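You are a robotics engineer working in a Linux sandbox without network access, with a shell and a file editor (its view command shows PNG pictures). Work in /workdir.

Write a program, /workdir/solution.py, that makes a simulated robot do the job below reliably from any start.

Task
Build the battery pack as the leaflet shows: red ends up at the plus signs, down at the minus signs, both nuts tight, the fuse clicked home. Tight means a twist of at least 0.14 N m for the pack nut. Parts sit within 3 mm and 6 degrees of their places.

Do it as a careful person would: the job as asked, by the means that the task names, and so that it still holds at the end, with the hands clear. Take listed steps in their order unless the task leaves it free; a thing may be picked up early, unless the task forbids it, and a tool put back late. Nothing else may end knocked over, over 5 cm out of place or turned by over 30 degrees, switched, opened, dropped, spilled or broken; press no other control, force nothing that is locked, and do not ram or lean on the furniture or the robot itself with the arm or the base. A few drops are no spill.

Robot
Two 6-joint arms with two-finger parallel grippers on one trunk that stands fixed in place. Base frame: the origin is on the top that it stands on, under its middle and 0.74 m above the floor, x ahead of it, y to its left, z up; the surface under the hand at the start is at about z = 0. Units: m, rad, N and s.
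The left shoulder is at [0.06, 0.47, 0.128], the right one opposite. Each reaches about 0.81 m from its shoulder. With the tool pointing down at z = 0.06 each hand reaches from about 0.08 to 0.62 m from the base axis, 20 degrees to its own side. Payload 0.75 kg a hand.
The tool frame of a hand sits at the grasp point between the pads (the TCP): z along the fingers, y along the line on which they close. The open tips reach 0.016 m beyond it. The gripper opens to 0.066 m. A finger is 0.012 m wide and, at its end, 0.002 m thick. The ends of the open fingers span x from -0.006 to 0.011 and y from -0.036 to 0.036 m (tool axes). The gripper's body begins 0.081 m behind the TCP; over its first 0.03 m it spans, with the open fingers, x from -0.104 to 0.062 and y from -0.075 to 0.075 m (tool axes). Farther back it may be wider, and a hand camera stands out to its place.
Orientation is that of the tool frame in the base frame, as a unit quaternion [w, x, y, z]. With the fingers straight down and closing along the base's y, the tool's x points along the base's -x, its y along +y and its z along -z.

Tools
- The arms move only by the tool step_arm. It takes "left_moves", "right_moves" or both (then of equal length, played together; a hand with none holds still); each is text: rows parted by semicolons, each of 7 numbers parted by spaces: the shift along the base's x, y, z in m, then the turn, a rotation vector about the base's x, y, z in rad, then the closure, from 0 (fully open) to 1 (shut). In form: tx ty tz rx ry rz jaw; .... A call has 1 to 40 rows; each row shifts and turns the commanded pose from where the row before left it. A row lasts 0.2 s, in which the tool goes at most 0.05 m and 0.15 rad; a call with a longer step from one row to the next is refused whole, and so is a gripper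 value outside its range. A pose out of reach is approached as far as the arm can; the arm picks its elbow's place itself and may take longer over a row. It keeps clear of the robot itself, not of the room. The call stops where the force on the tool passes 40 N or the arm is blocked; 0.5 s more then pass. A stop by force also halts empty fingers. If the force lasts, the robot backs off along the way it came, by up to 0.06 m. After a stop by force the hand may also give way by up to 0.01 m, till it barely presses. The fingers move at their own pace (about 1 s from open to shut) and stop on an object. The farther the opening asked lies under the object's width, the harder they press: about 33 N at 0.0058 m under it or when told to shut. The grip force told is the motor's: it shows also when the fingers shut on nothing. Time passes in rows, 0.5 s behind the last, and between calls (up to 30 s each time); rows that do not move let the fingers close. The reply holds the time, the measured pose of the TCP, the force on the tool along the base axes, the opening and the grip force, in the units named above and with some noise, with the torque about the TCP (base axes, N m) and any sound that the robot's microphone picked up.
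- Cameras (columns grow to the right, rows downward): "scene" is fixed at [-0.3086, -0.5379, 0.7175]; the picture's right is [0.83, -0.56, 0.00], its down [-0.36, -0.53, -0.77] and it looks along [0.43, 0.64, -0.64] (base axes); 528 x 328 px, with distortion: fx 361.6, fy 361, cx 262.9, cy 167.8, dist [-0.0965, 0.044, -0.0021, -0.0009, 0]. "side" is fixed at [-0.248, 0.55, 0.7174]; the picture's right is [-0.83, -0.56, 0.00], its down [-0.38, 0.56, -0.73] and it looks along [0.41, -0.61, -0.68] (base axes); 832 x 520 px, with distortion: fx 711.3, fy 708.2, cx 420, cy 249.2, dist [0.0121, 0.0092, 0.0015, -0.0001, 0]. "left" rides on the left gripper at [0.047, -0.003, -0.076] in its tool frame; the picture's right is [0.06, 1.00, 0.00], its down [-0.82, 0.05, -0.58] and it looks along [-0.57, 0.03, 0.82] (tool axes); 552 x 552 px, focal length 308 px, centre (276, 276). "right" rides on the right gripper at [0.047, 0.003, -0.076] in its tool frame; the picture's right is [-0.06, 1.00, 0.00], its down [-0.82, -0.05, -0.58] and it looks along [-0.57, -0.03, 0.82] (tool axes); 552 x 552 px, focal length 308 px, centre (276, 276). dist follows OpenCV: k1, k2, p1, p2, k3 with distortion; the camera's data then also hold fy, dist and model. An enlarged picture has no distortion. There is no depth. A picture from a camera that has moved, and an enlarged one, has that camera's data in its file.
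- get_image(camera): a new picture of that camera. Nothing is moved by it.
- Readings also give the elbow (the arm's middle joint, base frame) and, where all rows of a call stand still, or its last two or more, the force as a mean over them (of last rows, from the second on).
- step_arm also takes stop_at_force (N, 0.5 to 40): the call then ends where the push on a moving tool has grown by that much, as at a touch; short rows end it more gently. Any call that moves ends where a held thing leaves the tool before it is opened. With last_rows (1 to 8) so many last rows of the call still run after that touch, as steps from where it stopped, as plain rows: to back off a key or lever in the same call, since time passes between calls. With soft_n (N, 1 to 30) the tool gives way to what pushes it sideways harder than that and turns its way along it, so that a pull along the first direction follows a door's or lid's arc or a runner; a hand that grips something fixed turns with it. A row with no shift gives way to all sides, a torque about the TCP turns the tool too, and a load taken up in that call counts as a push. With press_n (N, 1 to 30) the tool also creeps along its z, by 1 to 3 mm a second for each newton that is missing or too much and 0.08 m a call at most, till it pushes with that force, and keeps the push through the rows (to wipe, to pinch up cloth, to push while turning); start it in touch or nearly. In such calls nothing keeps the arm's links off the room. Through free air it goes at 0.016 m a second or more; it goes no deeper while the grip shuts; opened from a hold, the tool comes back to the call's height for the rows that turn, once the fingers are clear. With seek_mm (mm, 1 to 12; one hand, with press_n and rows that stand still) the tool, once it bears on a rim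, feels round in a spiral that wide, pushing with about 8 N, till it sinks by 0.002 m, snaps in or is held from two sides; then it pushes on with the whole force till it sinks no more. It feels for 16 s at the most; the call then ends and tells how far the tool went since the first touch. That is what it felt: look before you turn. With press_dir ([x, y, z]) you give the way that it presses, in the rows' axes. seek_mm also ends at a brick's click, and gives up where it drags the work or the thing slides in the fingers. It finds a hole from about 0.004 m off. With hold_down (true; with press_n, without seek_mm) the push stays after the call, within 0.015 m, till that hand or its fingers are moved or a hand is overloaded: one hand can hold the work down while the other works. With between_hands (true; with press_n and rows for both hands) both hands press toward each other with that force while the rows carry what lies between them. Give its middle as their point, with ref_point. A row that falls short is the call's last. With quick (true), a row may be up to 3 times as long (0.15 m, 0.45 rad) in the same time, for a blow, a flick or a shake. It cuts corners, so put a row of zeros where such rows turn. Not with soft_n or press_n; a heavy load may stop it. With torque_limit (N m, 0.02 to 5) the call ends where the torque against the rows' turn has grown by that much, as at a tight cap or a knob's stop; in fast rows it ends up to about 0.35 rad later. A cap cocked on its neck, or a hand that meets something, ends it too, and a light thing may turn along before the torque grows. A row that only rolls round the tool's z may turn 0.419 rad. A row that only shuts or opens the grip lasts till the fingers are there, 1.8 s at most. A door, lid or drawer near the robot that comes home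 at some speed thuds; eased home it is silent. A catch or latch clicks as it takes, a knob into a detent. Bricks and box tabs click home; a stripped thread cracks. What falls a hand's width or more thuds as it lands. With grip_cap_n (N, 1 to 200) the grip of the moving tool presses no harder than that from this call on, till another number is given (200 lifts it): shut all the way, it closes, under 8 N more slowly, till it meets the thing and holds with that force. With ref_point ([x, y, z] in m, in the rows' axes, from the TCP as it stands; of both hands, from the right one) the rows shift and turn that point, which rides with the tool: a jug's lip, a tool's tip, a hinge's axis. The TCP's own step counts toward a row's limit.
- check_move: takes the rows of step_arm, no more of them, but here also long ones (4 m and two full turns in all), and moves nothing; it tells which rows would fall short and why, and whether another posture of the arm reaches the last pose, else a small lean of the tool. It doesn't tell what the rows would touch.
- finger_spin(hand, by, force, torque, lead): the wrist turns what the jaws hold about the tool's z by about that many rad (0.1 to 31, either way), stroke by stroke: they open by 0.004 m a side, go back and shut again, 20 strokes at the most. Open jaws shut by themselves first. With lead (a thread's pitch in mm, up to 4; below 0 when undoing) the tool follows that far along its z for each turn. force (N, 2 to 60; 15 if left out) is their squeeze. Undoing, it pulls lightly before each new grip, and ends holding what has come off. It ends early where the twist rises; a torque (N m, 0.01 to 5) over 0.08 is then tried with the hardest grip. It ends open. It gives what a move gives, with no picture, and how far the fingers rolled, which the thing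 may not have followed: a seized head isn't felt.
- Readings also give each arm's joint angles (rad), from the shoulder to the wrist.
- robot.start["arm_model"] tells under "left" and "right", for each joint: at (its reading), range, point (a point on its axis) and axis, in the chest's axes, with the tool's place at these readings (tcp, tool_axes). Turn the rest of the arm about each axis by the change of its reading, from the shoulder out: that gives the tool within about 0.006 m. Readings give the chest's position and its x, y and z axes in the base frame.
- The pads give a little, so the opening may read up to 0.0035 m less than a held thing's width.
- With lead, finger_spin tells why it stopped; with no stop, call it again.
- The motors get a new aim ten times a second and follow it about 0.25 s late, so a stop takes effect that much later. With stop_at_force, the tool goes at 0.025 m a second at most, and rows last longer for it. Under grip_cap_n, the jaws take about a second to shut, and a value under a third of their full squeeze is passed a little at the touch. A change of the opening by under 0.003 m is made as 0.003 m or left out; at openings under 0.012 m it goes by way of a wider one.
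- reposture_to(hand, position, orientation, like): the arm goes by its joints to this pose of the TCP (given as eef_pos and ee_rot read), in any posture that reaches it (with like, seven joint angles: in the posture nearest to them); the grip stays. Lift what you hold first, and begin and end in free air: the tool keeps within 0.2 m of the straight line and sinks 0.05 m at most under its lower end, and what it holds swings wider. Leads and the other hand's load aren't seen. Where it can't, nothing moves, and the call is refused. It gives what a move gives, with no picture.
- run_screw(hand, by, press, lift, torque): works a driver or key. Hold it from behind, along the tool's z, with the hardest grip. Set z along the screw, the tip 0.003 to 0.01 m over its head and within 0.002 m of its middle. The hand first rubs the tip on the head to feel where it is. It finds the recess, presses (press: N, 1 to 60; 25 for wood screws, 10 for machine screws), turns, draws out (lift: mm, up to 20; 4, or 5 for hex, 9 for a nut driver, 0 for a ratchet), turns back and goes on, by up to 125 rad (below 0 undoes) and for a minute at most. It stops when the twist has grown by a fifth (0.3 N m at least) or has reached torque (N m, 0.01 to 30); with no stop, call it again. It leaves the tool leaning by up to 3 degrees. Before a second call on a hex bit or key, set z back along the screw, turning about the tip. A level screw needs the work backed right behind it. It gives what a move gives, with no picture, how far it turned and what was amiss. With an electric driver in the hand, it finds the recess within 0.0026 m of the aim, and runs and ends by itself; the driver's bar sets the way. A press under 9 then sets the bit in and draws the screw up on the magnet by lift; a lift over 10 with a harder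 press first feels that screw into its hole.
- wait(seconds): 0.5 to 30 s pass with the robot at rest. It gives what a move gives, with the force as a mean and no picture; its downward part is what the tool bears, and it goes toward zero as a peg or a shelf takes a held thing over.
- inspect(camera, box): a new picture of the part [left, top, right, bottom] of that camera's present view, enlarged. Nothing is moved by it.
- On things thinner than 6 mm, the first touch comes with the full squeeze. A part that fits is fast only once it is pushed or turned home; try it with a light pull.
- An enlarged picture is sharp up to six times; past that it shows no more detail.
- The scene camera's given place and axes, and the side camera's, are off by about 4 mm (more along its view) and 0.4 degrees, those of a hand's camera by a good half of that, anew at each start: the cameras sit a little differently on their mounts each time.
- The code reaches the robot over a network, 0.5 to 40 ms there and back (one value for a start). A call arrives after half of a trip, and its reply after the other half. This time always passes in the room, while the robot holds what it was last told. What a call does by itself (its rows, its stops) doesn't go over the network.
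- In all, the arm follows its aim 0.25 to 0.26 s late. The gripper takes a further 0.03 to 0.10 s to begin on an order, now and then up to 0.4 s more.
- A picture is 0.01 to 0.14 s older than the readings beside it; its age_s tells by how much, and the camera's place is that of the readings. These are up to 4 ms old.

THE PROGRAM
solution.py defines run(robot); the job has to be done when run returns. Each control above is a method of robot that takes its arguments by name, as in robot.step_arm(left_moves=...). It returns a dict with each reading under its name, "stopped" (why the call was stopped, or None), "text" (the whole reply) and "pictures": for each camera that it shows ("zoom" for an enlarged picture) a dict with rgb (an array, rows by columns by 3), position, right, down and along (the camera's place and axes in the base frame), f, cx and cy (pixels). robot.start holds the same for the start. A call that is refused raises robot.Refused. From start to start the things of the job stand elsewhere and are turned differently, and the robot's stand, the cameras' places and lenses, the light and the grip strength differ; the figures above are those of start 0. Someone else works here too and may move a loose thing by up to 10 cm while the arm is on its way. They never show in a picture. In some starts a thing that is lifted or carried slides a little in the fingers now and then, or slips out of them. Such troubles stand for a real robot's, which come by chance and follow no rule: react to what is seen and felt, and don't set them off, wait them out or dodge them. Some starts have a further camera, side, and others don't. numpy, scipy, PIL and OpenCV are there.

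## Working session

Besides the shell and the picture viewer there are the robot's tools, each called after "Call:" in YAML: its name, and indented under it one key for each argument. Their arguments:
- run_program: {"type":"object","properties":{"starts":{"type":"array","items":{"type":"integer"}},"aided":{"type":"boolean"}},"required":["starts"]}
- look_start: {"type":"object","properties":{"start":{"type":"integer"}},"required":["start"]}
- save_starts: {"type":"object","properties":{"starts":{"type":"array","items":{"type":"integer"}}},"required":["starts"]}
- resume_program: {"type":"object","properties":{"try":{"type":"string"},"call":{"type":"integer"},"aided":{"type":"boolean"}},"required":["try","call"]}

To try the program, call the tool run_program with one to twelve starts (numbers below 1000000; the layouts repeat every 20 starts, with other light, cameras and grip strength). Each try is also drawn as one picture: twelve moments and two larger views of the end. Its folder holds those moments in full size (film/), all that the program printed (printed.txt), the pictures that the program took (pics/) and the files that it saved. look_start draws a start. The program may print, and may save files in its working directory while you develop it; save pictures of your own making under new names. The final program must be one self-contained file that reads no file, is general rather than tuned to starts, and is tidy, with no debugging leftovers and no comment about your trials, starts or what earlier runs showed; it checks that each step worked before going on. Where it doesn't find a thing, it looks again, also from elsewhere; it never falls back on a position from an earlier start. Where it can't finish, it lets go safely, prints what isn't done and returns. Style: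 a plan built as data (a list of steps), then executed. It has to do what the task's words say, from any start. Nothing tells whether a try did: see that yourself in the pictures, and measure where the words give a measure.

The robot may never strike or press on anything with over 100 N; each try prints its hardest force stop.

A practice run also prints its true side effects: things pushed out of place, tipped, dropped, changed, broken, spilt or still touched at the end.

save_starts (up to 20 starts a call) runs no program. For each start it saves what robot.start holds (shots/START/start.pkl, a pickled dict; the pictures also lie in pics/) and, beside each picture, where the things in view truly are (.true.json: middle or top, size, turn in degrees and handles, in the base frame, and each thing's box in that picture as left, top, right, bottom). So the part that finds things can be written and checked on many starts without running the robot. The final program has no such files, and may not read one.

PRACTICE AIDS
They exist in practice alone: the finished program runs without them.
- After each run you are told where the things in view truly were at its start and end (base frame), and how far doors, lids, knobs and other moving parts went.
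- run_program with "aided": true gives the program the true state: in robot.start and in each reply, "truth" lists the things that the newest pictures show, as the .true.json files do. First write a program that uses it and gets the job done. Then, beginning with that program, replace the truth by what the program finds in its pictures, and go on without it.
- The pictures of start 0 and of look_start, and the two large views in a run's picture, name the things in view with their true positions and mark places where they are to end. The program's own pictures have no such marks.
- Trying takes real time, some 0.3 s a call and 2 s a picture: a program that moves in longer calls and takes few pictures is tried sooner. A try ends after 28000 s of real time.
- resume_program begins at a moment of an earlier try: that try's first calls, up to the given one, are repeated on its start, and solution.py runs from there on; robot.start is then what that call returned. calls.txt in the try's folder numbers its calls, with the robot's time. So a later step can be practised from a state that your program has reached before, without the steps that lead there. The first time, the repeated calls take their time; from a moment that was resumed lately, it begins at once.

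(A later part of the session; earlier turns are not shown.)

Call:
run_program:
  starts: [0,1,2,4,6,7,8,10,11,13,14,15]
  aided: true

```text
start 0: the program ran to its end; ended at 1142 s after 453 calls; force stops 0; side effects: none; picture: runs/035_start0/film.png
truly, at the start (base frame, m): cell holder middle [0.125, 0.017, 0.047], turned -132.0 degrees; pack cell middle [0.144, 0.196, 0.037], turned 167.0 degrees; pack cell middle [0.074, 0.217, 0.037], turned -170.0 degrees; pack cell middle [0.121, 0.298, 0.037], turned -2.0 degrees; pack cell middle [0.146, 0.23, 0.037], turned 6.0 degrees; pack cell middle [0.22, 0.119, 0.033], turned 121.0 degrees; pack cell middle [0.121, 0.111, 0.033], turned -79.0 degrees; contact plate middle [0.201, -0.2, 0.009], turned -92.0 degrees; protection board middle [0.127, -0.27, 0.016], turned 112.0 degrees; blade fuse middle [0.067, -0.246, 0.014], turned -92.0 degrees; pack nut middle [0.097, -0.161, 0.011], turned -79.0 degrees; pack nut middle [0.028, -0.187, 0.009], turned 70.0 degrees; battery pack leaflet middle [0.381, 0.031, 0.133], turned -91.0 degrees; lid tray middle [0.141, -0.198, 0.008], turned -92.0 degrees; cell tray middle [0.14, 0.225, 0.009], turned -90.0 degrees
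truly, at the end (base frame, m): 
Trouble while trying to put on the contact plate: the plate slipped out of the fingers.
Trouble while trying to put on the contact plate: there is no room for the holder.
Trouble while trying to put on the contact plate: the plate slipped out of the fingers.
Trouble while trying to put on the contact plate: no plate can be picked up.
Trouble while trying to put on the contact plate: no plate can be picked up.
Trouble while trying to put on the contact plate: no plate can be picked up.
Trouble while trying to put on the contact plate: no plate can be picked up.
Trouble while trying to put on the contact plate: no plate can be picked up.
Trouble while trying to put on the contact plate: no plate can be picked up.
Trouble while trying to put on the contact plate: a move was stopped: out of reach.
Not done: put on the contact plate; put on the board; put on a nut; run a nut down; put on a nut; run a nut down; tighten the second nut; tighten the first nut; push in the fuse; take the hands away.

start 1: the program ran to its end; ended at 1190 s after 501 calls; force stops 0; side effects: none; picture: runs/035_start1/film.png
truly, at the start (base frame, m): cell holder middle [0.23, 0.066, 0.047], turned 171.0 degrees; pack cell middle [0.205, 0.304, 0.037], turned -89.0 degrees; pack cell middle [0.242, 0.212, 0.037], turned -71.0 degrees; pack cell middle [0.282, 0.16, 0.033], turned 51.0 degrees; pack cell middle [0.173, 0.266, 0.037], turned 75.0 degrees; pack cell middle [0.275, 0.255, 0.037], turned -89.0 degrees; pack cell middle [0.309, 0.204, 0.037], turned 178.0 degrees; contact plate middle [0.3, -0.14, 0.009], turned -90.0 degrees; protection board middle [0.285, -0.206, 0.018], turned 17.0 degrees; blade fuse middle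 [0.168, -0.19, 0.014], turned -90.0 degrees; pack nut middle [0.188, -0.073, 0.011], turned -52.0 degrees; pack nut middle [0.168, -0.135, 0.011], turned -90.0 degrees; lid tray middle [0.24, -0.14, 0.008], turned -90.0 degrees; battery pack leaflet middle [0.482, 0.161, 0.133], turned -95.0 degrees; cell tray middle [0.24, 0.254, 0.009], turned -89.0 degrees
truly, at the end (base frame, m): cell holder middle [0.203, 0.027, 0.047], turned 171.0 degrees; pack cell middle [0.181, 0.042, 0.042], turned 4.0 degrees; pack cell middle [0.225, 0.012, 0.042], turned -86.0 degrees; pack cell middle [0.201, 0.015, 0.042], turned 132.0 degrees; pack cell middle [0.229, 0.035, 0.042], turned 81.0 degrees; pack cell middle [0.205, 0.038, 0.042], turned 18.0 degrees; pack cell middle [0.177, 0.019, 0.042], turned 171.0 degrees; contact plate middle [0.232, 0.094, 0.005], turned -21.0 degrees; protection board middle [0.286, -0.283, 0.006], turned 16.0 degrees; blade fuse middle [0.168, -0.19, 0.014], turned -90.0 degrees; pack nut middle [0.189, -0.072, 0.011], turned -60.0 degrees; pack nut middle [0.168, -0.135, 0.011], turned -90.0 degrees; cell tray middle [0.24, 0.254, 0.009], turned -89.0 degrees; lid tray middle [0.24, -0.14, 0.008], turned -90.0 degrees; battery pack leaflet middle [0.482, 0.161, 0.133], turned -95.0 degrees
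Trouble while trying to put on the contact plate: the board slipped out of the fingers.
Trouble while trying to put on the contact plate: the plate slipped out of the fingers.
Trouble while trying to put on the contact plate: the plate slipped out of the fingers.
Trouble while trying to put on the contact plate: the fingers missed the plate.
Trouble while trying to put on the contact plate: the fingers missed the plate.
Trouble while trying to put on the contact plate: the fingers missed the plate.
Trouble while trying to put on the contact plate: the fingers missed the plate.
Trouble while trying to put on the contact plate: the fingers missed the plate.
Trouble while trying to put on the contact plate: the fingers missed the plate.
Trouble while trying to put on the contact plate: the fingers missed the plate.
Not done: put on the contact plate; put on the board; put on a nut; run a nut down; put on a nut; run a nut down; tighten the second nut; tighten the first nut; push in the fuse; take the hands away.

start 2: the program ran to its end; ended at 937 s after 430 calls; force stops 0; side effects: none; picture: runs/035_start2/film.png
truly, at the start (base frame, m): cell holder middle [0.198, -0.002, 0.047], turned 127.0 degrees; pack cell middle [0.103, 0.239, 0.037], turned 16.0 degrees; pack cell middle [0.176, 0.278, 0.037], turned 32.0 degrees; pack cell middle [0.133, 0.278, 0.037], turned -139.0 degrees; pack cell middle [0.201, 0.11, 0.033], turned -128.0 degrees; pack cell middle [0.102, 0.179, 0.037], turned -79.0 degrees; pack cell middle [0.224, 0.145, 0.037], turned 25.0 degrees; contact plate middle [0.25, -0.19, 0.009], turned -90.0 degrees; protection board middle [0.205, -0.284, 0.013], turned 110.0 degrees; blade fuse middle [0.118, -0.24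, 0.014], turned -90.0 degrees; pack nut middle [0.16, -0.14, 0.011], turned 171.0 degrees; pack nut middle [0.118, -0.185, 0.011], turned -90.0 degrees; battery pack leaflet middle [0.427, 0.024, 0.133], turned -93.0 degrees; lid tray middle [0.19, -0.19, 0.008], turned -90.0 degrees; cell tray middle [0.17, 0.205, 0.009], turned -90.0 degrees
truly, at the end (base frame, m): cell holder middle [0.162, -0.028, 0.047], turned 143.0 degrees; pack cell middle [0.169, -0.018, 0.042], turned 53.0 degrees; pack cell middle [0.188, -0.033, 0.042], turned 8.0 degrees; pack cell middle [0.15, -0.004, 0.042], turned -42.0 degrees; pack cell middle [0.154, -0.037, 0.042], turned -31.0 degrees; pack cell middle [0.135, -0.023, 0.042], turned -78.0 degrees; pack cell middle [0.174, -0.052, 0.042], turned 180.0 degrees; contact plate middle [0.162, -0.028, 0.074], turned -37.0 degrees; protection board middle [0.162, -0.028, 0.085], turned 143.0 degrees; blade fuse middle [0.118, -0.24, 0.014], turned -90.0 degrees; pack nut middle [0.16, -0.14, 0.011], turned 171.0 degrees; pack nut middle [0.118, -0.185, 0.011], turned -90.0 degrees; lid tray middle [0.19, -0.19, 0.008], turned -90.0 degrees; cell tray middle [0.17, 0.206, 0.009], turned -90.0 degrees; battery pack leaflet middle [0.427, 0.024, 0.133], turned -93.0 degrees
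Trouble while trying to put on the contact plate: the plate slipped out of the fingers.
Trouble while trying to put on the board: the board slipped out of the fingers.
Trouble while trying to put on the board: no board can be picked up.
The pack is built.

start 4: the program ran to its end; ended at 1050 s after 409 calls; force stops 0; side effects: none; picture: runs/035_start4/film.png
truly, at the start (base frame, m): cell holder middle [0.257, 0.055, 0.047], turned 136.0 degrees; pack cell middle [0.288, 0.347, 0.033], turned -153.0 degrees; pack cell middle [0.239, 0.216, 0.037], turned -123.0 degrees; pack cell middle [0.181, 0.192, 0.037], turned 159.0 degrees; pack cell middle [0.316, 0.288, 0.037], turned -51.0 degrees; pack cell middle [0.303, 0.232, 0.037], turned -77.0 degrees; pack cell middle [0.246, 0.157, 0.033], turned -131.0 degrees; contact plate middle [0.294, -0.154, 0.009], turned -94.0 degrees; protection board middle [0.218, -0.09, 0.018], turned -28.0 degrees; blade fuse middle [0.159, -0.195, 0.014], turned -94.0 degrees; pack nut middle [0.124, -0.041, 0.007], turned 53.0 degrees; pack nut middle [0.146, -0.141, 0.011], turned -117.0 degrees; lid tray middle [0.234, -0.15, 0.008], turned -94.0 degrees; battery pack leaflet middle [0.481, 0.142, 0.133], turned -92.0 degrees; cell tray middle [0.246, 0.253, 0.009], turned -95.0 degrees
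truly, at the end (base frame, m): cell holder middle [0.244, 0.021, 0.047], turned 165.0 degrees; pack cell middle [0.224, 0.039, 0.042], turned 86.0 degrees; pack cell middle [0.218, 0.016, 0.042], turned -28.0 degrees; pack cell middle [0.264, 0.003, 0.042], turned -143.0 degrees; pack cell middle [0.27, 0.027, 0.042], turned -81.0 degrees; pack cell middle [0.247, 0.033, 0.042], turned 4.0 degrees; pack cell middle [0.241, 0.009, 0.042], turned 123.0 degrees; contact plate middle [0.244, 0.021, 0.074], turned 165.0 degrees; protection board middle [0.104, 0.079, 0.006], turned -89.0 degrees; blade fuse middle [0.159, -0.195, 0.014], turned -94.0 degrees; pack nut middle [0.124, -0.041, 0.007], turned 53.0 degrees; pack nut middle [0.146, -0.141, 0.011], turned -117.0 degrees; cell tray middle [0.246, 0.253, 0.009], turned -95.0 degrees; lid tray middle [0.234, -0.15, 0.008], turned -94.0 degrees; battery pack leaflet middle [0.481, 0.142, 0.133], turned -92.0 degrees
Trouble while trying to put on the contact plate: the plate slipped out of the fingers.
Trouble while trying to put on the contact plate: the holder is not where it was.
Trouble while trying to put on the contact plate: the holder is not where it was.
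Trouble while trying to put on the contact plate: the holder is not where it was.
Trouble while trying to put on the contact plate: the holder is not where it was.
Trouble while trying to put on the contact plate: the holder is not where it was.
Trouble while trying to put on the contact plate: the holder is not where it was.
Trouble while trying to put on the contact plate: the holder is not where it was.
Trouble while trying to put on the contact plate: the holder is not where it was.
Trouble while trying to put on the contact plate: the holder is not where it was.
Not done: put on the contact plate; put on the board; put on a nut; run a nut down; put on a nut; run a nut down; tighten the second nut; tighten the first nut; push in the fuse; take the hands away.

start 6: the program ran to its end; ended at 1177 s after 501 calls; force stops 0; side effects: none; picture: runs/035_start6/film.png
truly, at the start (base frame, m): cell holder middle [0.231, 0.053, 0.047], turned -35.0 degrees; pack cell middle [0.205, 0.305, 0.037], turned -90.0 degrees; pack cell middle [0.205, 0.255, 0.037], turned -90.0 degrees; pack cell middle [0.3, 0.255, 0.037], turned 166.0 degrees; pack cell middle [0.304, 0.322, 0.037], turned -29.0 degrees; pack cell middle [0.241, 0.207, 0.037], turned -25.0 degrees; pack cell middle [0.306, 0.209, 0.037], turned -176.0 degrees; contact plate middle [0.3, -0.14, 0.009], turned -90.0 degrees; protection board middle [0.28, -0.227, 0.014], turned -162.0 degrees; blade fuse middle [0.168, -0.19, 0.014], turned -90.0 degrees; pack nut middle [0.188, -0.126, 0.011], turned 78.0 degrees; pack nut middle [0.236, -0.159, 0.011], turned -169.0 degrees; lid tray middle [0.24, -0.14, 0.008], turned -90.0 degrees; battery pack leaflet middle [0.482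, 0.123, 0.133], turned -93.0 degrees; cell tray middle [0.24, 0.255, 0.009], turned -90.0 degrees
truly, at the end (base frame, m): cell holder middle [0.174, 0.031, 0.047], turned 25.0 degrees; pack cell middle [0.157, 0.01, 0.042], turned 13.0 degrees; pack cell middle [0.19, 0.051, 0.042], turned 160.0 degrees; pack cell middle [0.179, 0.02, 0.042], turned -21.0 degrees; pack cell middle [0.201, 0.03, 0.042], turned 72.0 degrees; pack cell middle [0.169, 0.041, 0.042], turned 104.0 degrees; pack cell middle [0.147, 0.031, 0.042], turned -164.0 degrees; contact plate middle [0.174, 0.031, 0.074], turned -155.0 degrees; protection board middle [0.281, -0.235, 0.013], turned -165.0 degrees; blade fuse middle [0.168, -0.19, 0.014], turned -90.0 degrees; pack nut middle [0.188, -0.126, 0.011], turned 78.0 degrees; pack nut middle [0.236, -0.159, 0.011], turned -169.0 degrees; cell tray middle [0.24, 0.256, 0.009], turned -90.0 degrees; lid tray middle [0.24, -0.14, 0.008], turned -90.0 degrees; battery pack leaflet middle [0.482, 0.123, 0.133], turned -93.0 degrees
Trouble while trying to put in a cell: the cell slipped out of the fingers.
Trouble while trying to put on the contact plate: the plate slipped out of the fingers.
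Trouble while trying to put on the contact plate: the plate slipped out of the fingers.
Trouble while trying to put on the contact plate: the plate does not sit.
Trouble while trying to put on the contact plate: the holder is not where it was.
Trouble while trying to put on the contact plate: the holder is not where it was.
Trouble while trying to put on the contact plate: the holder is not where it was.
Trouble while trying to put on the contact plate: the holder is not where it was.
Trouble while trying to put on the contact plate: the holder is not where it was.
Trouble while trying to put on the contact plate: the holder is not where it was.
Trouble while trying to put on the contact plate: the holder is not where it was.
Not done: put on the contact plate; put on the board; put on a nut; run a nut down; put on a nut; run a nut down; tighten the second nut; tighten the first nut; push in the fuse; take the hands away.

start 7: the program ran to its end; ended at 964 s after 436 calls; force stops 0; side effects: none; picture: runs/035_start7/film.png
truly, at the start (base frame, m): cell holder middle [0.275, 0.062, 0.047], turned 171.0 degrees; pack cell middle [0.2, 0.2, 0.033], turned 32.0 degrees; pack cell middle [0.234, 0.161, 0.033], turned -16.0 degrees; pack cell middle [0.345, 0.321, 0.037], turned 73.0 degrees; pack cell middle [0.291, 0.205, 0.037], turned -123.0 degrees; pack cell middle [0.292, 0.241, 0.037], turned -173.0 degrees; pack cell middle [0.2, 0.335, 0.033], turned 75.0 degrees; contact plate middle [0.35, -0.14, 0.009], turned -90.0 degrees; protection board middle [0.341, -0.229, 0.014], turned -103.0 degrees; blade fuse middle [0.218, -0.19, 0.014], turned -90.0 degrees; pack nut middle [0.246, -0.068, 0.011], turned 34.0 degrees;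 pack nut middle [0.176, -0.125, 0.009], turned -89.0 degrees; lid tray middle [0.29, -0.14, 0.008], turned -90.0 degrees; battery pack leaflet middle [0.535, 0.09, 0.133], turned -86.0 degrees; cell tray middle [0.29, 0.255, 0.009], turned -90.0 degrees
truly, at the end (base frame, m): cell holder middle [0.244, 0.021, 0.047], turned 157.0 degrees; pack cell middle [0.261, 0.001, 0.042], turned 170.0 degrees; pack cell middle [0.239, 0.01, 0.042], turned 56.0 degrees; pack cell middle [0.227, 0.041, 0.042], turned 124.0 degrees; pack cell middle [0.217, 0.02, 0.042], turned 100.0 degrees; pack cell middle [0.248, 0.032, 0.042], turned 30.0 degrees; pack cell middle [0.27, 0.023, 0.042], turned 56.0 degrees; contact plate middle [0.244, 0.021, 0.074], turned -23.0 degrees; protection board middle [0.243, 0.022, 0.085], turned 157.0 degrees; blade fuse middle [0.218, -0.19, 0.014], turned -90.0 degrees; pack nut middle [0.245, -0.07, 0.011], turned 33.0 degrees; pack nut middle [0.176, -0.125, 0.009], turned -88.0 degrees; lid tray middle [0.29, -0.14, 0.008], turned -90.0 degrees; cell tray middle [0.29, 0.255, 0.009], turned -90.0 degrees; battery pack leaflet middle [0.535, 0.09, 0.133], turned -86.0 degrees
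Trouble while trying to put on the contact plate: the board is not where it was.
Trouble while trying to put on the contact plate: the plate slipped out of the fingers.
Trouble while trying to put on the board: the board slipped out of the fingers.
Trouble while trying to put on the board: the board slipped out of the fingers.
Trouble while trying to put on the board: no way is clear for the left hand.
The pack is built.

start 8: the program ran to its end; ended at 894 s after 431 calls; force stops 0; side effects: none; picture: runs/035_start8/film.png
truly, at the start (base frame, m): cell holder middle [0.155, -0.018, 0.047], turned -6.0 degrees; pack cell middle [0.187, 0.138, 0.037], turned 140.0 degrees; pack cell middle [0.115, 0.197, 0.037], turned -171.0 degrees; pack cell middle [0.176, 0.197, 0.037], turned 49.0 degrees; pack cell middle [0.212, 0.251, 0.037], turned -85.0 degrees; pack cell middle [0.238, 0.164, 0.037], turned -123.0 degrees; pack cell middle [0.125, 0.265, 0.037], turned -42.0 degrees; contact plate middle [0.25, -0.191, 0.009], turned -75.0 degrees; protection board middle [0.245, -0.18, 0.018], turned 17.0 degrees; blade fuse middle [0.135, -0.272, 0.014], turned -75.0 degrees; pack nut middle [0.109, -0.171, 0.011], turned -75.0 degrees; pack nut middle [0.121, -0.219, 0.011], turned -75.0 degrees; battery pack leaflet middle [0.443, -0.023, 0.133], turned -93.0 degrees; cell tray middle [0.181, 0.198, 0.009], turned -85.0 degrees; lid tray middle [0.192, -0.206, 0.008], turned -75.0 degrees
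truly, at the end (base frame, m): cell holder middle [0.187, -0.011, 0.047], turned -21.0 degrees; pack cell middle [0.191, 0.0, 0.042], turned 45.0 degrees; pack cell middle [0.183, -0.022, 0.042], turned 75.0 degrees; pack cell middle [0.213, -0.009, 0.042], turned -26.0 degrees; pack cell middle [0.16, -0.014, 0.042], turned -112.0 degrees; pack cell middle [0.169, 0.009, 0.042], turned 147.0 degrees; pack cell middle [0.205, -0.031, 0.042], turned -122.0 degrees; contact plate middle [0.186, -0.011, 0.074], turned 159.0 degrees; protection board middle [0.187, -0.011, 0.085], turned -21.0 degrees; blade fuse middle [0.135, -0.272, 0.014], turned -76.0 degrees; pack nut middle [0.109, -0.171, 0.011], turned -76.0 degrees; pack nut middle [0.121, -0.219, 0.011], turned -76.0 degrees; cell tray middle [0.181, 0.199, 0.009], turned -85.0 degrees; lid tray middle [0.192, -0.206, 0.008], turned -76.0 degrees; battery pack leaflet middle [0.443, -0.023, 0.133], turned -93.0 degrees
Trouble while trying to put on the contact plate: the board slipped out of the fingers.
Trouble while trying to put on the contact plate: the plate slipped out of the fingers.
Trouble while trying to put on the board: the board slipped out of the fingers.
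The pack is built.

start 10: the program ran to its end; ended at 1064 s after 419 calls; force stops 0; side effects: none; picture: runs/035_start10/film.png
truly, at the start (base frame, m): cell holder middle [0.303, 0.008, 0.047], turned 145.0 degrees; pack cell middle [0.253, 0.27, 0.037], turned 54.0 degrees; pack cell middle [0.256, 0.215, 0.037], turned 52.0 degrees; pack cell middle [0.367, 0.282, 0.037], turned 175.0 degrees; pack cell middle [0.325, 0.25, 0.037], turned -23.0 degrees; pack cell middle [0.329, 0.14, 0.037], turned -81.0 degrees; pack cell middle [0.389, 0.208, 0.037], turned 24.0 degrees; contact plate middle [0.404, -0.184, 0.009], turned -84.0 degrees; protection board middle [0.316, -0.155, 0.02], turned -49.0 degrees; blade fuse middle [0.277, -0.248, 0.014], turned -84.0 degrees; pack nut middle [0.224, -0.146, 0.008], turned 0.0 degrees; pack nut middle [0.229, -0.195, 0.007], turned -126.0 degrees; lid tray middle [0.344, -0.191, 0.008], turned -84.0 degrees; battery pack leaflet middle [0.588, -0.016, 0.133], turned -93.0 degrees; cell tray middle [0.324, 0.212, 0.009], turned -86.0 degrees
truly, at the end (base frame, m): cell holder middle [0.253, 0.02, 0.047], turned 160.0 degrees; pack cell middle [0.279, 0.023, 0.042], turned 35.0 degrees; pack cell middle [0.271, 0.001, 0.042], turned 143.0 degrees; pack cell middle [0.234, 0.04, 0.042], turned 52.0 degrees; pack cell middle [0.257, 0.032, 0.042], turned -118.0 degrees; pack cell middle [0.248, 0.009, 0.042], turned 151.0 degrees; pack cell middle [0.226, 0.018, 0.042], turned 137.0 degrees; contact plate middle [0.253, 0.02, 0.074], turned -20.0 degrees; protection board middle [0.317, -0.155, 0.02], turned -53.0 degrees; blade fuse middle [0.277, -0.248, 0.014], turned -84.0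 degrees; pack nut middle [0.224, -0.146, 0.008], turned 0.0 degrees; pack nut middle [0.229, -0.195, 0.007], turned -126.0 degrees; cell tray middle [0.324, 0.212, 0.009], turned -86.0 degrees; lid tray middle [0.344, -0.19, 0.008], turned -84.0 degrees
Trouble while trying to put in a cell: the cell slipped out of the fingers.
Trouble while trying to put on the contact plate: the plate slipped out of the fingers.
Trouble while trying to put on the contact plate: the holder is not where it was.
Trouble while trying to put on the contact plate: the holder is not where it was.
Trouble while trying to put on the contact plate: the holder is not where it was.
Trouble while trying to put on the contact plate: the holder is not where it was.
Trouble while trying to put on the contact plate: the holder is not where it was.
Trouble while trying to put on the contact plate: the holder is not where it was.
Trouble while trying to put on the contact plate: the holder is not where it was.
Trouble while trying to put on the contact plate: the holder is not where it was.
Trouble while trying to put on the contact plate: the holder is not where it was.
Not done: put on the contact plate; put on the board; put on a nut; run a nut down; put on a nut; run a nut down; tighten the second nut; tighten the first nut; push in the fuse; take the hands away.

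start 11: the program ran to its end; ended at 1014 s after 474 calls; force stops 0; side effects: none; picture: runs/035_start11/film.png
truly, at the start (base frame, m): cell holder middle [0.292, -0.016, 0.047], turned 15.0 degrees; pack cell middle [0.381, 0.182, 0.033], turned -5.0 degrees; pack cell middle [0.306, 0.196, 0.037], turned 57.0 degrees; pack cell middle [0.255, 0.105, 0.037], turned -90.0 degrees; pack cell middle [0.223, 0.134, 0.037], turned 95.0 degrees; pack cell middle [0.247, 0.177, 0.037], turned -27.0 degrees; pack cell middle [0.345, 0.227, 0.037], turned -95.0 degrees; contact plate middle [0.341, -0.252, 0.009], turned 90.0 degrees; protection board middle [0.199, -0.157, 0.018], turned -177.0 degrees; blade fuse middle [0.215, -0.276, 0.014], turned -93.0 degrees; pack nut middle [0.219, -0.17, 0.012], turned -93.0 degrees; pack nut middle [0.197, -0.228, 0.011], turned 14.0 degrees; lid tray middle [0.289, -0.23, 0.008], turned -93.0 degrees; cell tray middle [0.29, 0.155, 0.009], turned -90.0 degrees; battery pack leaflet middle [0.527, -0.021, 0.133], turned -92.0 degrees
truly, at the end (base frame, m): cell holder middle [0.243, 0.002, 0.047], turned 0.0 degrees; pack cell middle [0.219, -0.01, 0.042], turned -6.0 degrees; pack cell middle [0.244, -0.01, 0.042], turned 64.0 degrees; pack cell middle [0.243, 0.014, 0.042], turned 162.0 degrees; pack cell middle [0.219, 0.014, 0.042], turned -61.0 degrees; pack cell middle [0.268, 0.014, 0.042], turned -124.0 degrees; pack cell middle [0.268, -0.01, 0.042], turned -7.0 degrees; contact plate middle [0.243, 0.002, 0.074], turned 0.0 degrees; protection board middle [0.243, 0.001, 0.085], turned 0.0 degrees; blade fuse middle [0.215, -0.276, 0.014], turned -93.0 degrees; pack nut middle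 [0.22, -0.171, 0.011], turned -93.0 degrees; pack nut middle [0.197, -0.228, 0.011], turned 14.0 degrees; cell tray middle [0.29, 0.156, 0.009], turned -90.0 degrees; lid tray middle [0.289, -0.23, 0.008], turned -93.0 degrees; battery pack leaflet middle [0.527, -0.021, 0.133], turned -92.0 degrees
Trouble while trying to put on the contact plate: the plate slipped out of the fingers.
Trouble while trying to put on the contact plate: the plate slipped out of the fingers.
Trouble while trying to put on the contact plate: the plate is not where it was.
Trouble while trying to put on the contact plate: the plate slipped out of the fingers.
Trouble while trying to put on the board: the board slipped out of the fingers.
The pack is built.

start 13: the program ran to its end; ended at 2495 s after 872 calls; force stops 0; side effects: none; picture: runs/035_start13/film.png
truly, at the start (base frame, m): cell holder middle [0.323, 0.061, 0.047], turned 8.0 degrees; pack cell middle [0.297, 0.317, 0.037], turned 113.0 degrees; pack cell middle [0.285, 0.27, 0.037], turned -51.0 degrees; pack cell middle [0.263, 0.204, 0.037], turned -92.0 degrees; pack cell middle [0.342, 0.324, 0.037], turned 137.0 degrees; pack cell middle [0.234, 0.297, 0.037], turned 120.0 degrees; pack cell middle [0.365, 0.193, 0.037], turned -40.0 degrees; contact plate middle [0.35, -0.141, 0.009], turned -91.0 degrees; protection board middle [0.299, -0.067, 0.016], turned -161.0 degrees; blade fuse middle [0.217, -0.189, 0.014], turned -91.0 degrees; pack nut middle [0.217, -0.06, 0.011], turned 105.0 degrees; pack nut middle [0.218, -0.134, 0.011], turned -91.0 degrees; lid tray middle [0.29, -0.14, 0.008], turned -91.0 degrees; battery pack leaflet middle [0.541, 0.09, 0.133], turned -87.0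 degrees; cell tray middle [0.299, 0.253, 0.009], turned -92.0 degrees
truly, at the end (base frame, m): cell holder middle [0.185, 0.039, 0.047], turned -7.0 degrees; pack cell middle [0.183, 0.027, 0.042], turned -91.0 degrees; pack cell middle [0.207, 0.023, 0.042], turned 4.0 degrees; pack cell middle [0.186, 0.051, 0.042], turned 169.0 degrees; pack cell middle [0.16, 0.03, 0.042], turned -150.0 degrees; pack cell middle [0.21, 0.047, 0.042], turned 68.0 degrees; pack cell middle [0.162, 0.054, 0.042], turned -151.0 degrees; contact plate middle [0.185, 0.039, 0.074], turned 173.0 degrees; protection board middle [0.232, -0.019, 0.055], turned -46.0 degrees; blade fuse middle [0.217, -0.189, 0.014], turned -91.0 degrees; pack nut middle [0.218, -0.065, 0.011], turned 107.0 degrees; pack nut middle [0.218, -0.134, 0.011], turned -91.0 degrees; cell tray middle [0.299, 0.253, 0.009], turned -92.0 degrees; lid tray middle [0.29, -0.14, 0.008], turned -91.0 degrees
Trouble while trying to put in a cell: the cell slipped out of the fingers.
Trouble while trying to put in a cell: no way is clear for the right hand.
Trouble while trying to put in a cell: no way is clear for the right hand.
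Trouble while trying to put on the contact plate: the plate slipped out of the fingers.
Trouble while trying to put on the contact plate: no plate can be picked up.
Trouble while trying to put on the contact plate: the fingers missed the plate.
Trouble while trying to put on the contact plate: the plate slipped out of the fingers.
Trouble while trying to put on the board: the board slipped out of the fingers.
Trouble while trying to put on the board: the board is not where it was.
Trouble while trying to put on the board: the board is not where it was.
Trouble while trying to put on the board: the board is not where it was.
Trouble while trying to put on the board: the board is not where it was.
Trouble while trying to put on the board: the board is not where it was.
Trouble while trying to put on the board: the board is not where it was.
Trouble while trying to put on the board: the board is not where it was.
Trouble while trying to put on the board: the board is not where it was.
Trouble while trying to put on the board: the board is not where it was.
Not done: put on the board; put on a nut; run a nut down; put on a nut; run a nut down; tighten the second nut; tighten the first nut; push in the fuse; take the hands away.

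start 14: the program ran to its end; ended at 1179 s after 532 calls; force stops 0; side effects: none; picture: runs/035_start14/film.png
truly, at the start (base frame, m): cell holder middle [0.226, 0.084, 0.047], turned -127.0 degrees; pack cell middle [0.218, 0.351, 0.033], turned -41.0 degrees; pack cell middle [0.24, 0.235, 0.037], turned -42.0 degrees; pack cell middle [0.173, 0.207, 0.037], turned -171.0 degrees; pack cell middle [0.308, 0.193, 0.037], turned 132.0 degrees; pack cell middle [0.15, 0.298, 0.033], turned -31.0 degrees; pack cell middle [0.306, 0.238, 0.037], turned 25.0 degrees; contact plate middle [0.289, -0.128, 0.009], turned -100.0 degrees; protection board middle [0.161, -0.059, 0.016], turned -18.0 degrees; blade fuse middle [0.168, -0.19, 0.014], turned -90.0 degrees; pack nut middle [0.168, -0.085, 0.011], turned -90.0 degrees; pack nut middle [0.168, -0.135, 0.011], turned -90.0 degrees; lid tray middle [0.24, -0.14, 0.008], turned -90.0 degrees; battery pack leaflet middle [0.486, 0.184, 0.133], turned -89.0 degrees; cell tray middle [0.24, 0.255, 0.009], turned -90.0 degrees
truly, at the end (base frame, m): cell holder middle [0.2, 0.028, 0.047], turned 173.0 degrees; pack cell middle [0.178, 0.042, 0.042], turned 43.0 degrees; pack cell middle [0.175, 0.019, 0.042], turned 79.0 degrees; pack cell middle [0.199, 0.015, 0.042], turned -77.0 degrees; pack cell middle [0.223, 0.013, 0.042], turned 26.0 degrees; pack cell middle [0.225, 0.037, 0.042], turned -19.0 degrees; pack cell middle [0.202, 0.039, 0.042], turned -101.0 degrees; contact plate middle [0.201, 0.028, 0.074], turned -7.0 degrees; protection board middle [0.201, 0.027, 0.085], turned 173.0 degrees; blade fuse middle [0.168, -0.19, 0.014], turned -90.0 degrees; pack nut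 middle [0.168, -0.085, 0.011], turned -90.0 degrees; pack nut middle [0.168, -0.135, 0.011], turned -90.0 degrees; lid tray middle [0.24, -0.14, 0.008], turned -90.0 degrees; cell tray middle [0.24, 0.255, 0.009], turned -90.0 degrees; battery pack leaflet middle [0.486, 0.184, 0.133], turned -89.0 degrees
Trouble while trying to put on the contact plate: the plate slipped out of the fingers.
Trouble while trying to put on the contact plate: the plate slipped out of the fingers.
Trouble while trying to put on the contact plate: the fingers missed the plate.
Trouble while trying to put on the contact plate: the fingers missed the plate.
Trouble while trying to put on the contact plate: the fingers missed the plate.
Trouble while trying to put on the contact plate: the fingers missed the plate.
Trouble while trying to put on the board: the board slipped out of the fingers.
The pack is built.

start 15: the program ran to its end; ended at 1024 s after 455 calls; force stops 0; side effects: none; picture: runs/035_start15/film.png
truly, at the start (base frame, m): cell holder middle [0.272, 0.021, 0.047], turned 77.0 degrees; pack cell middle [0.259, 0.274, 0.037], turned -38.0 degrees; pack cell middle [0.203, 0.351, 0.033], turned 124.0 degrees; pack cell middle [0.149, 0.265, 0.033], turned -105.0 degrees; pack cell middle [0.303, 0.283, 0.037], turned 104.0 degrees; pack cell middle [0.353, 0.194, 0.009], turned -118.0 degrees; pack cell middle [0.326, 0.35, 0.033], turned -19.0 degrees; contact plate middle [0.299, -0.158, 0.009], turned -92.0 degrees; protection board middle [0.129, -0.1, 0.015], turned 40.0 degrees; blade fuse middle [0.165, -0.203, 0.014], turned -92.0 degrees; pack nut middle [0.167, -0.097, 0.012], turned -93.0 degrees; pack nut middle [0.151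, -0.142, 0.011], turned -32.0 degrees; battery pack leaflet middle [0.48, -0.005, 0.133], turned -92.0 degrees; lid tray middle [0.239, -0.155, 0.008], turned -92.0 degrees; cell tray middle [0.24, 0.255, 0.009], turned -90.0 degrees
truly, at the end (base frame, m): cell holder middle [0.13, 0.009, 0.047], turned -73.0 degrees; pack cell middle [0.142, 0.013, 0.042], turned 114.0 degrees; pack cell middle [0.119, 0.006, 0.042], turned 104.0 degrees; pack cell middle [0.135, 0.036, 0.042], turned 64.0 degrees; pack cell middle [0.149, -0.01, 0.042], turned -26.0 degrees; pack cell middle [0.126, -0.017, 0.042], turned -85.0 degrees; pack cell middle [0.112, 0.029, 0.042], turned 73.0 degrees; contact plate middle [0.131, 0.009, 0.074], turned 106.0 degrees; protection board middle [0.131, 0.009, 0.085], turned -73.0 degrees; blade fuse middle [0.165, -0.203, 0.014], turned -92.0 degrees; pack nut middle [0.169, -0.098, 0.011], turned -92.0 degrees; pack nut middle [0.151, -0.142, 0.011], turned -32.0 degrees; lid tray middle [0.239, -0.155, 0.008], turned -92.0 degrees; cell tray middle [0.24, 0.255, 0.009], turned -90.0 degrees; battery pack leaflet middle [0.48, -0.005, 0.133], turned -92.0 degrees
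Trouble while trying to put on the contact plate: the plate slipped out of the fingers.
Trouble while trying to put on the board: the board slipped out of the fingers.
Trouble while trying to put on the board: no board can be picked up.
The pack is built.
```

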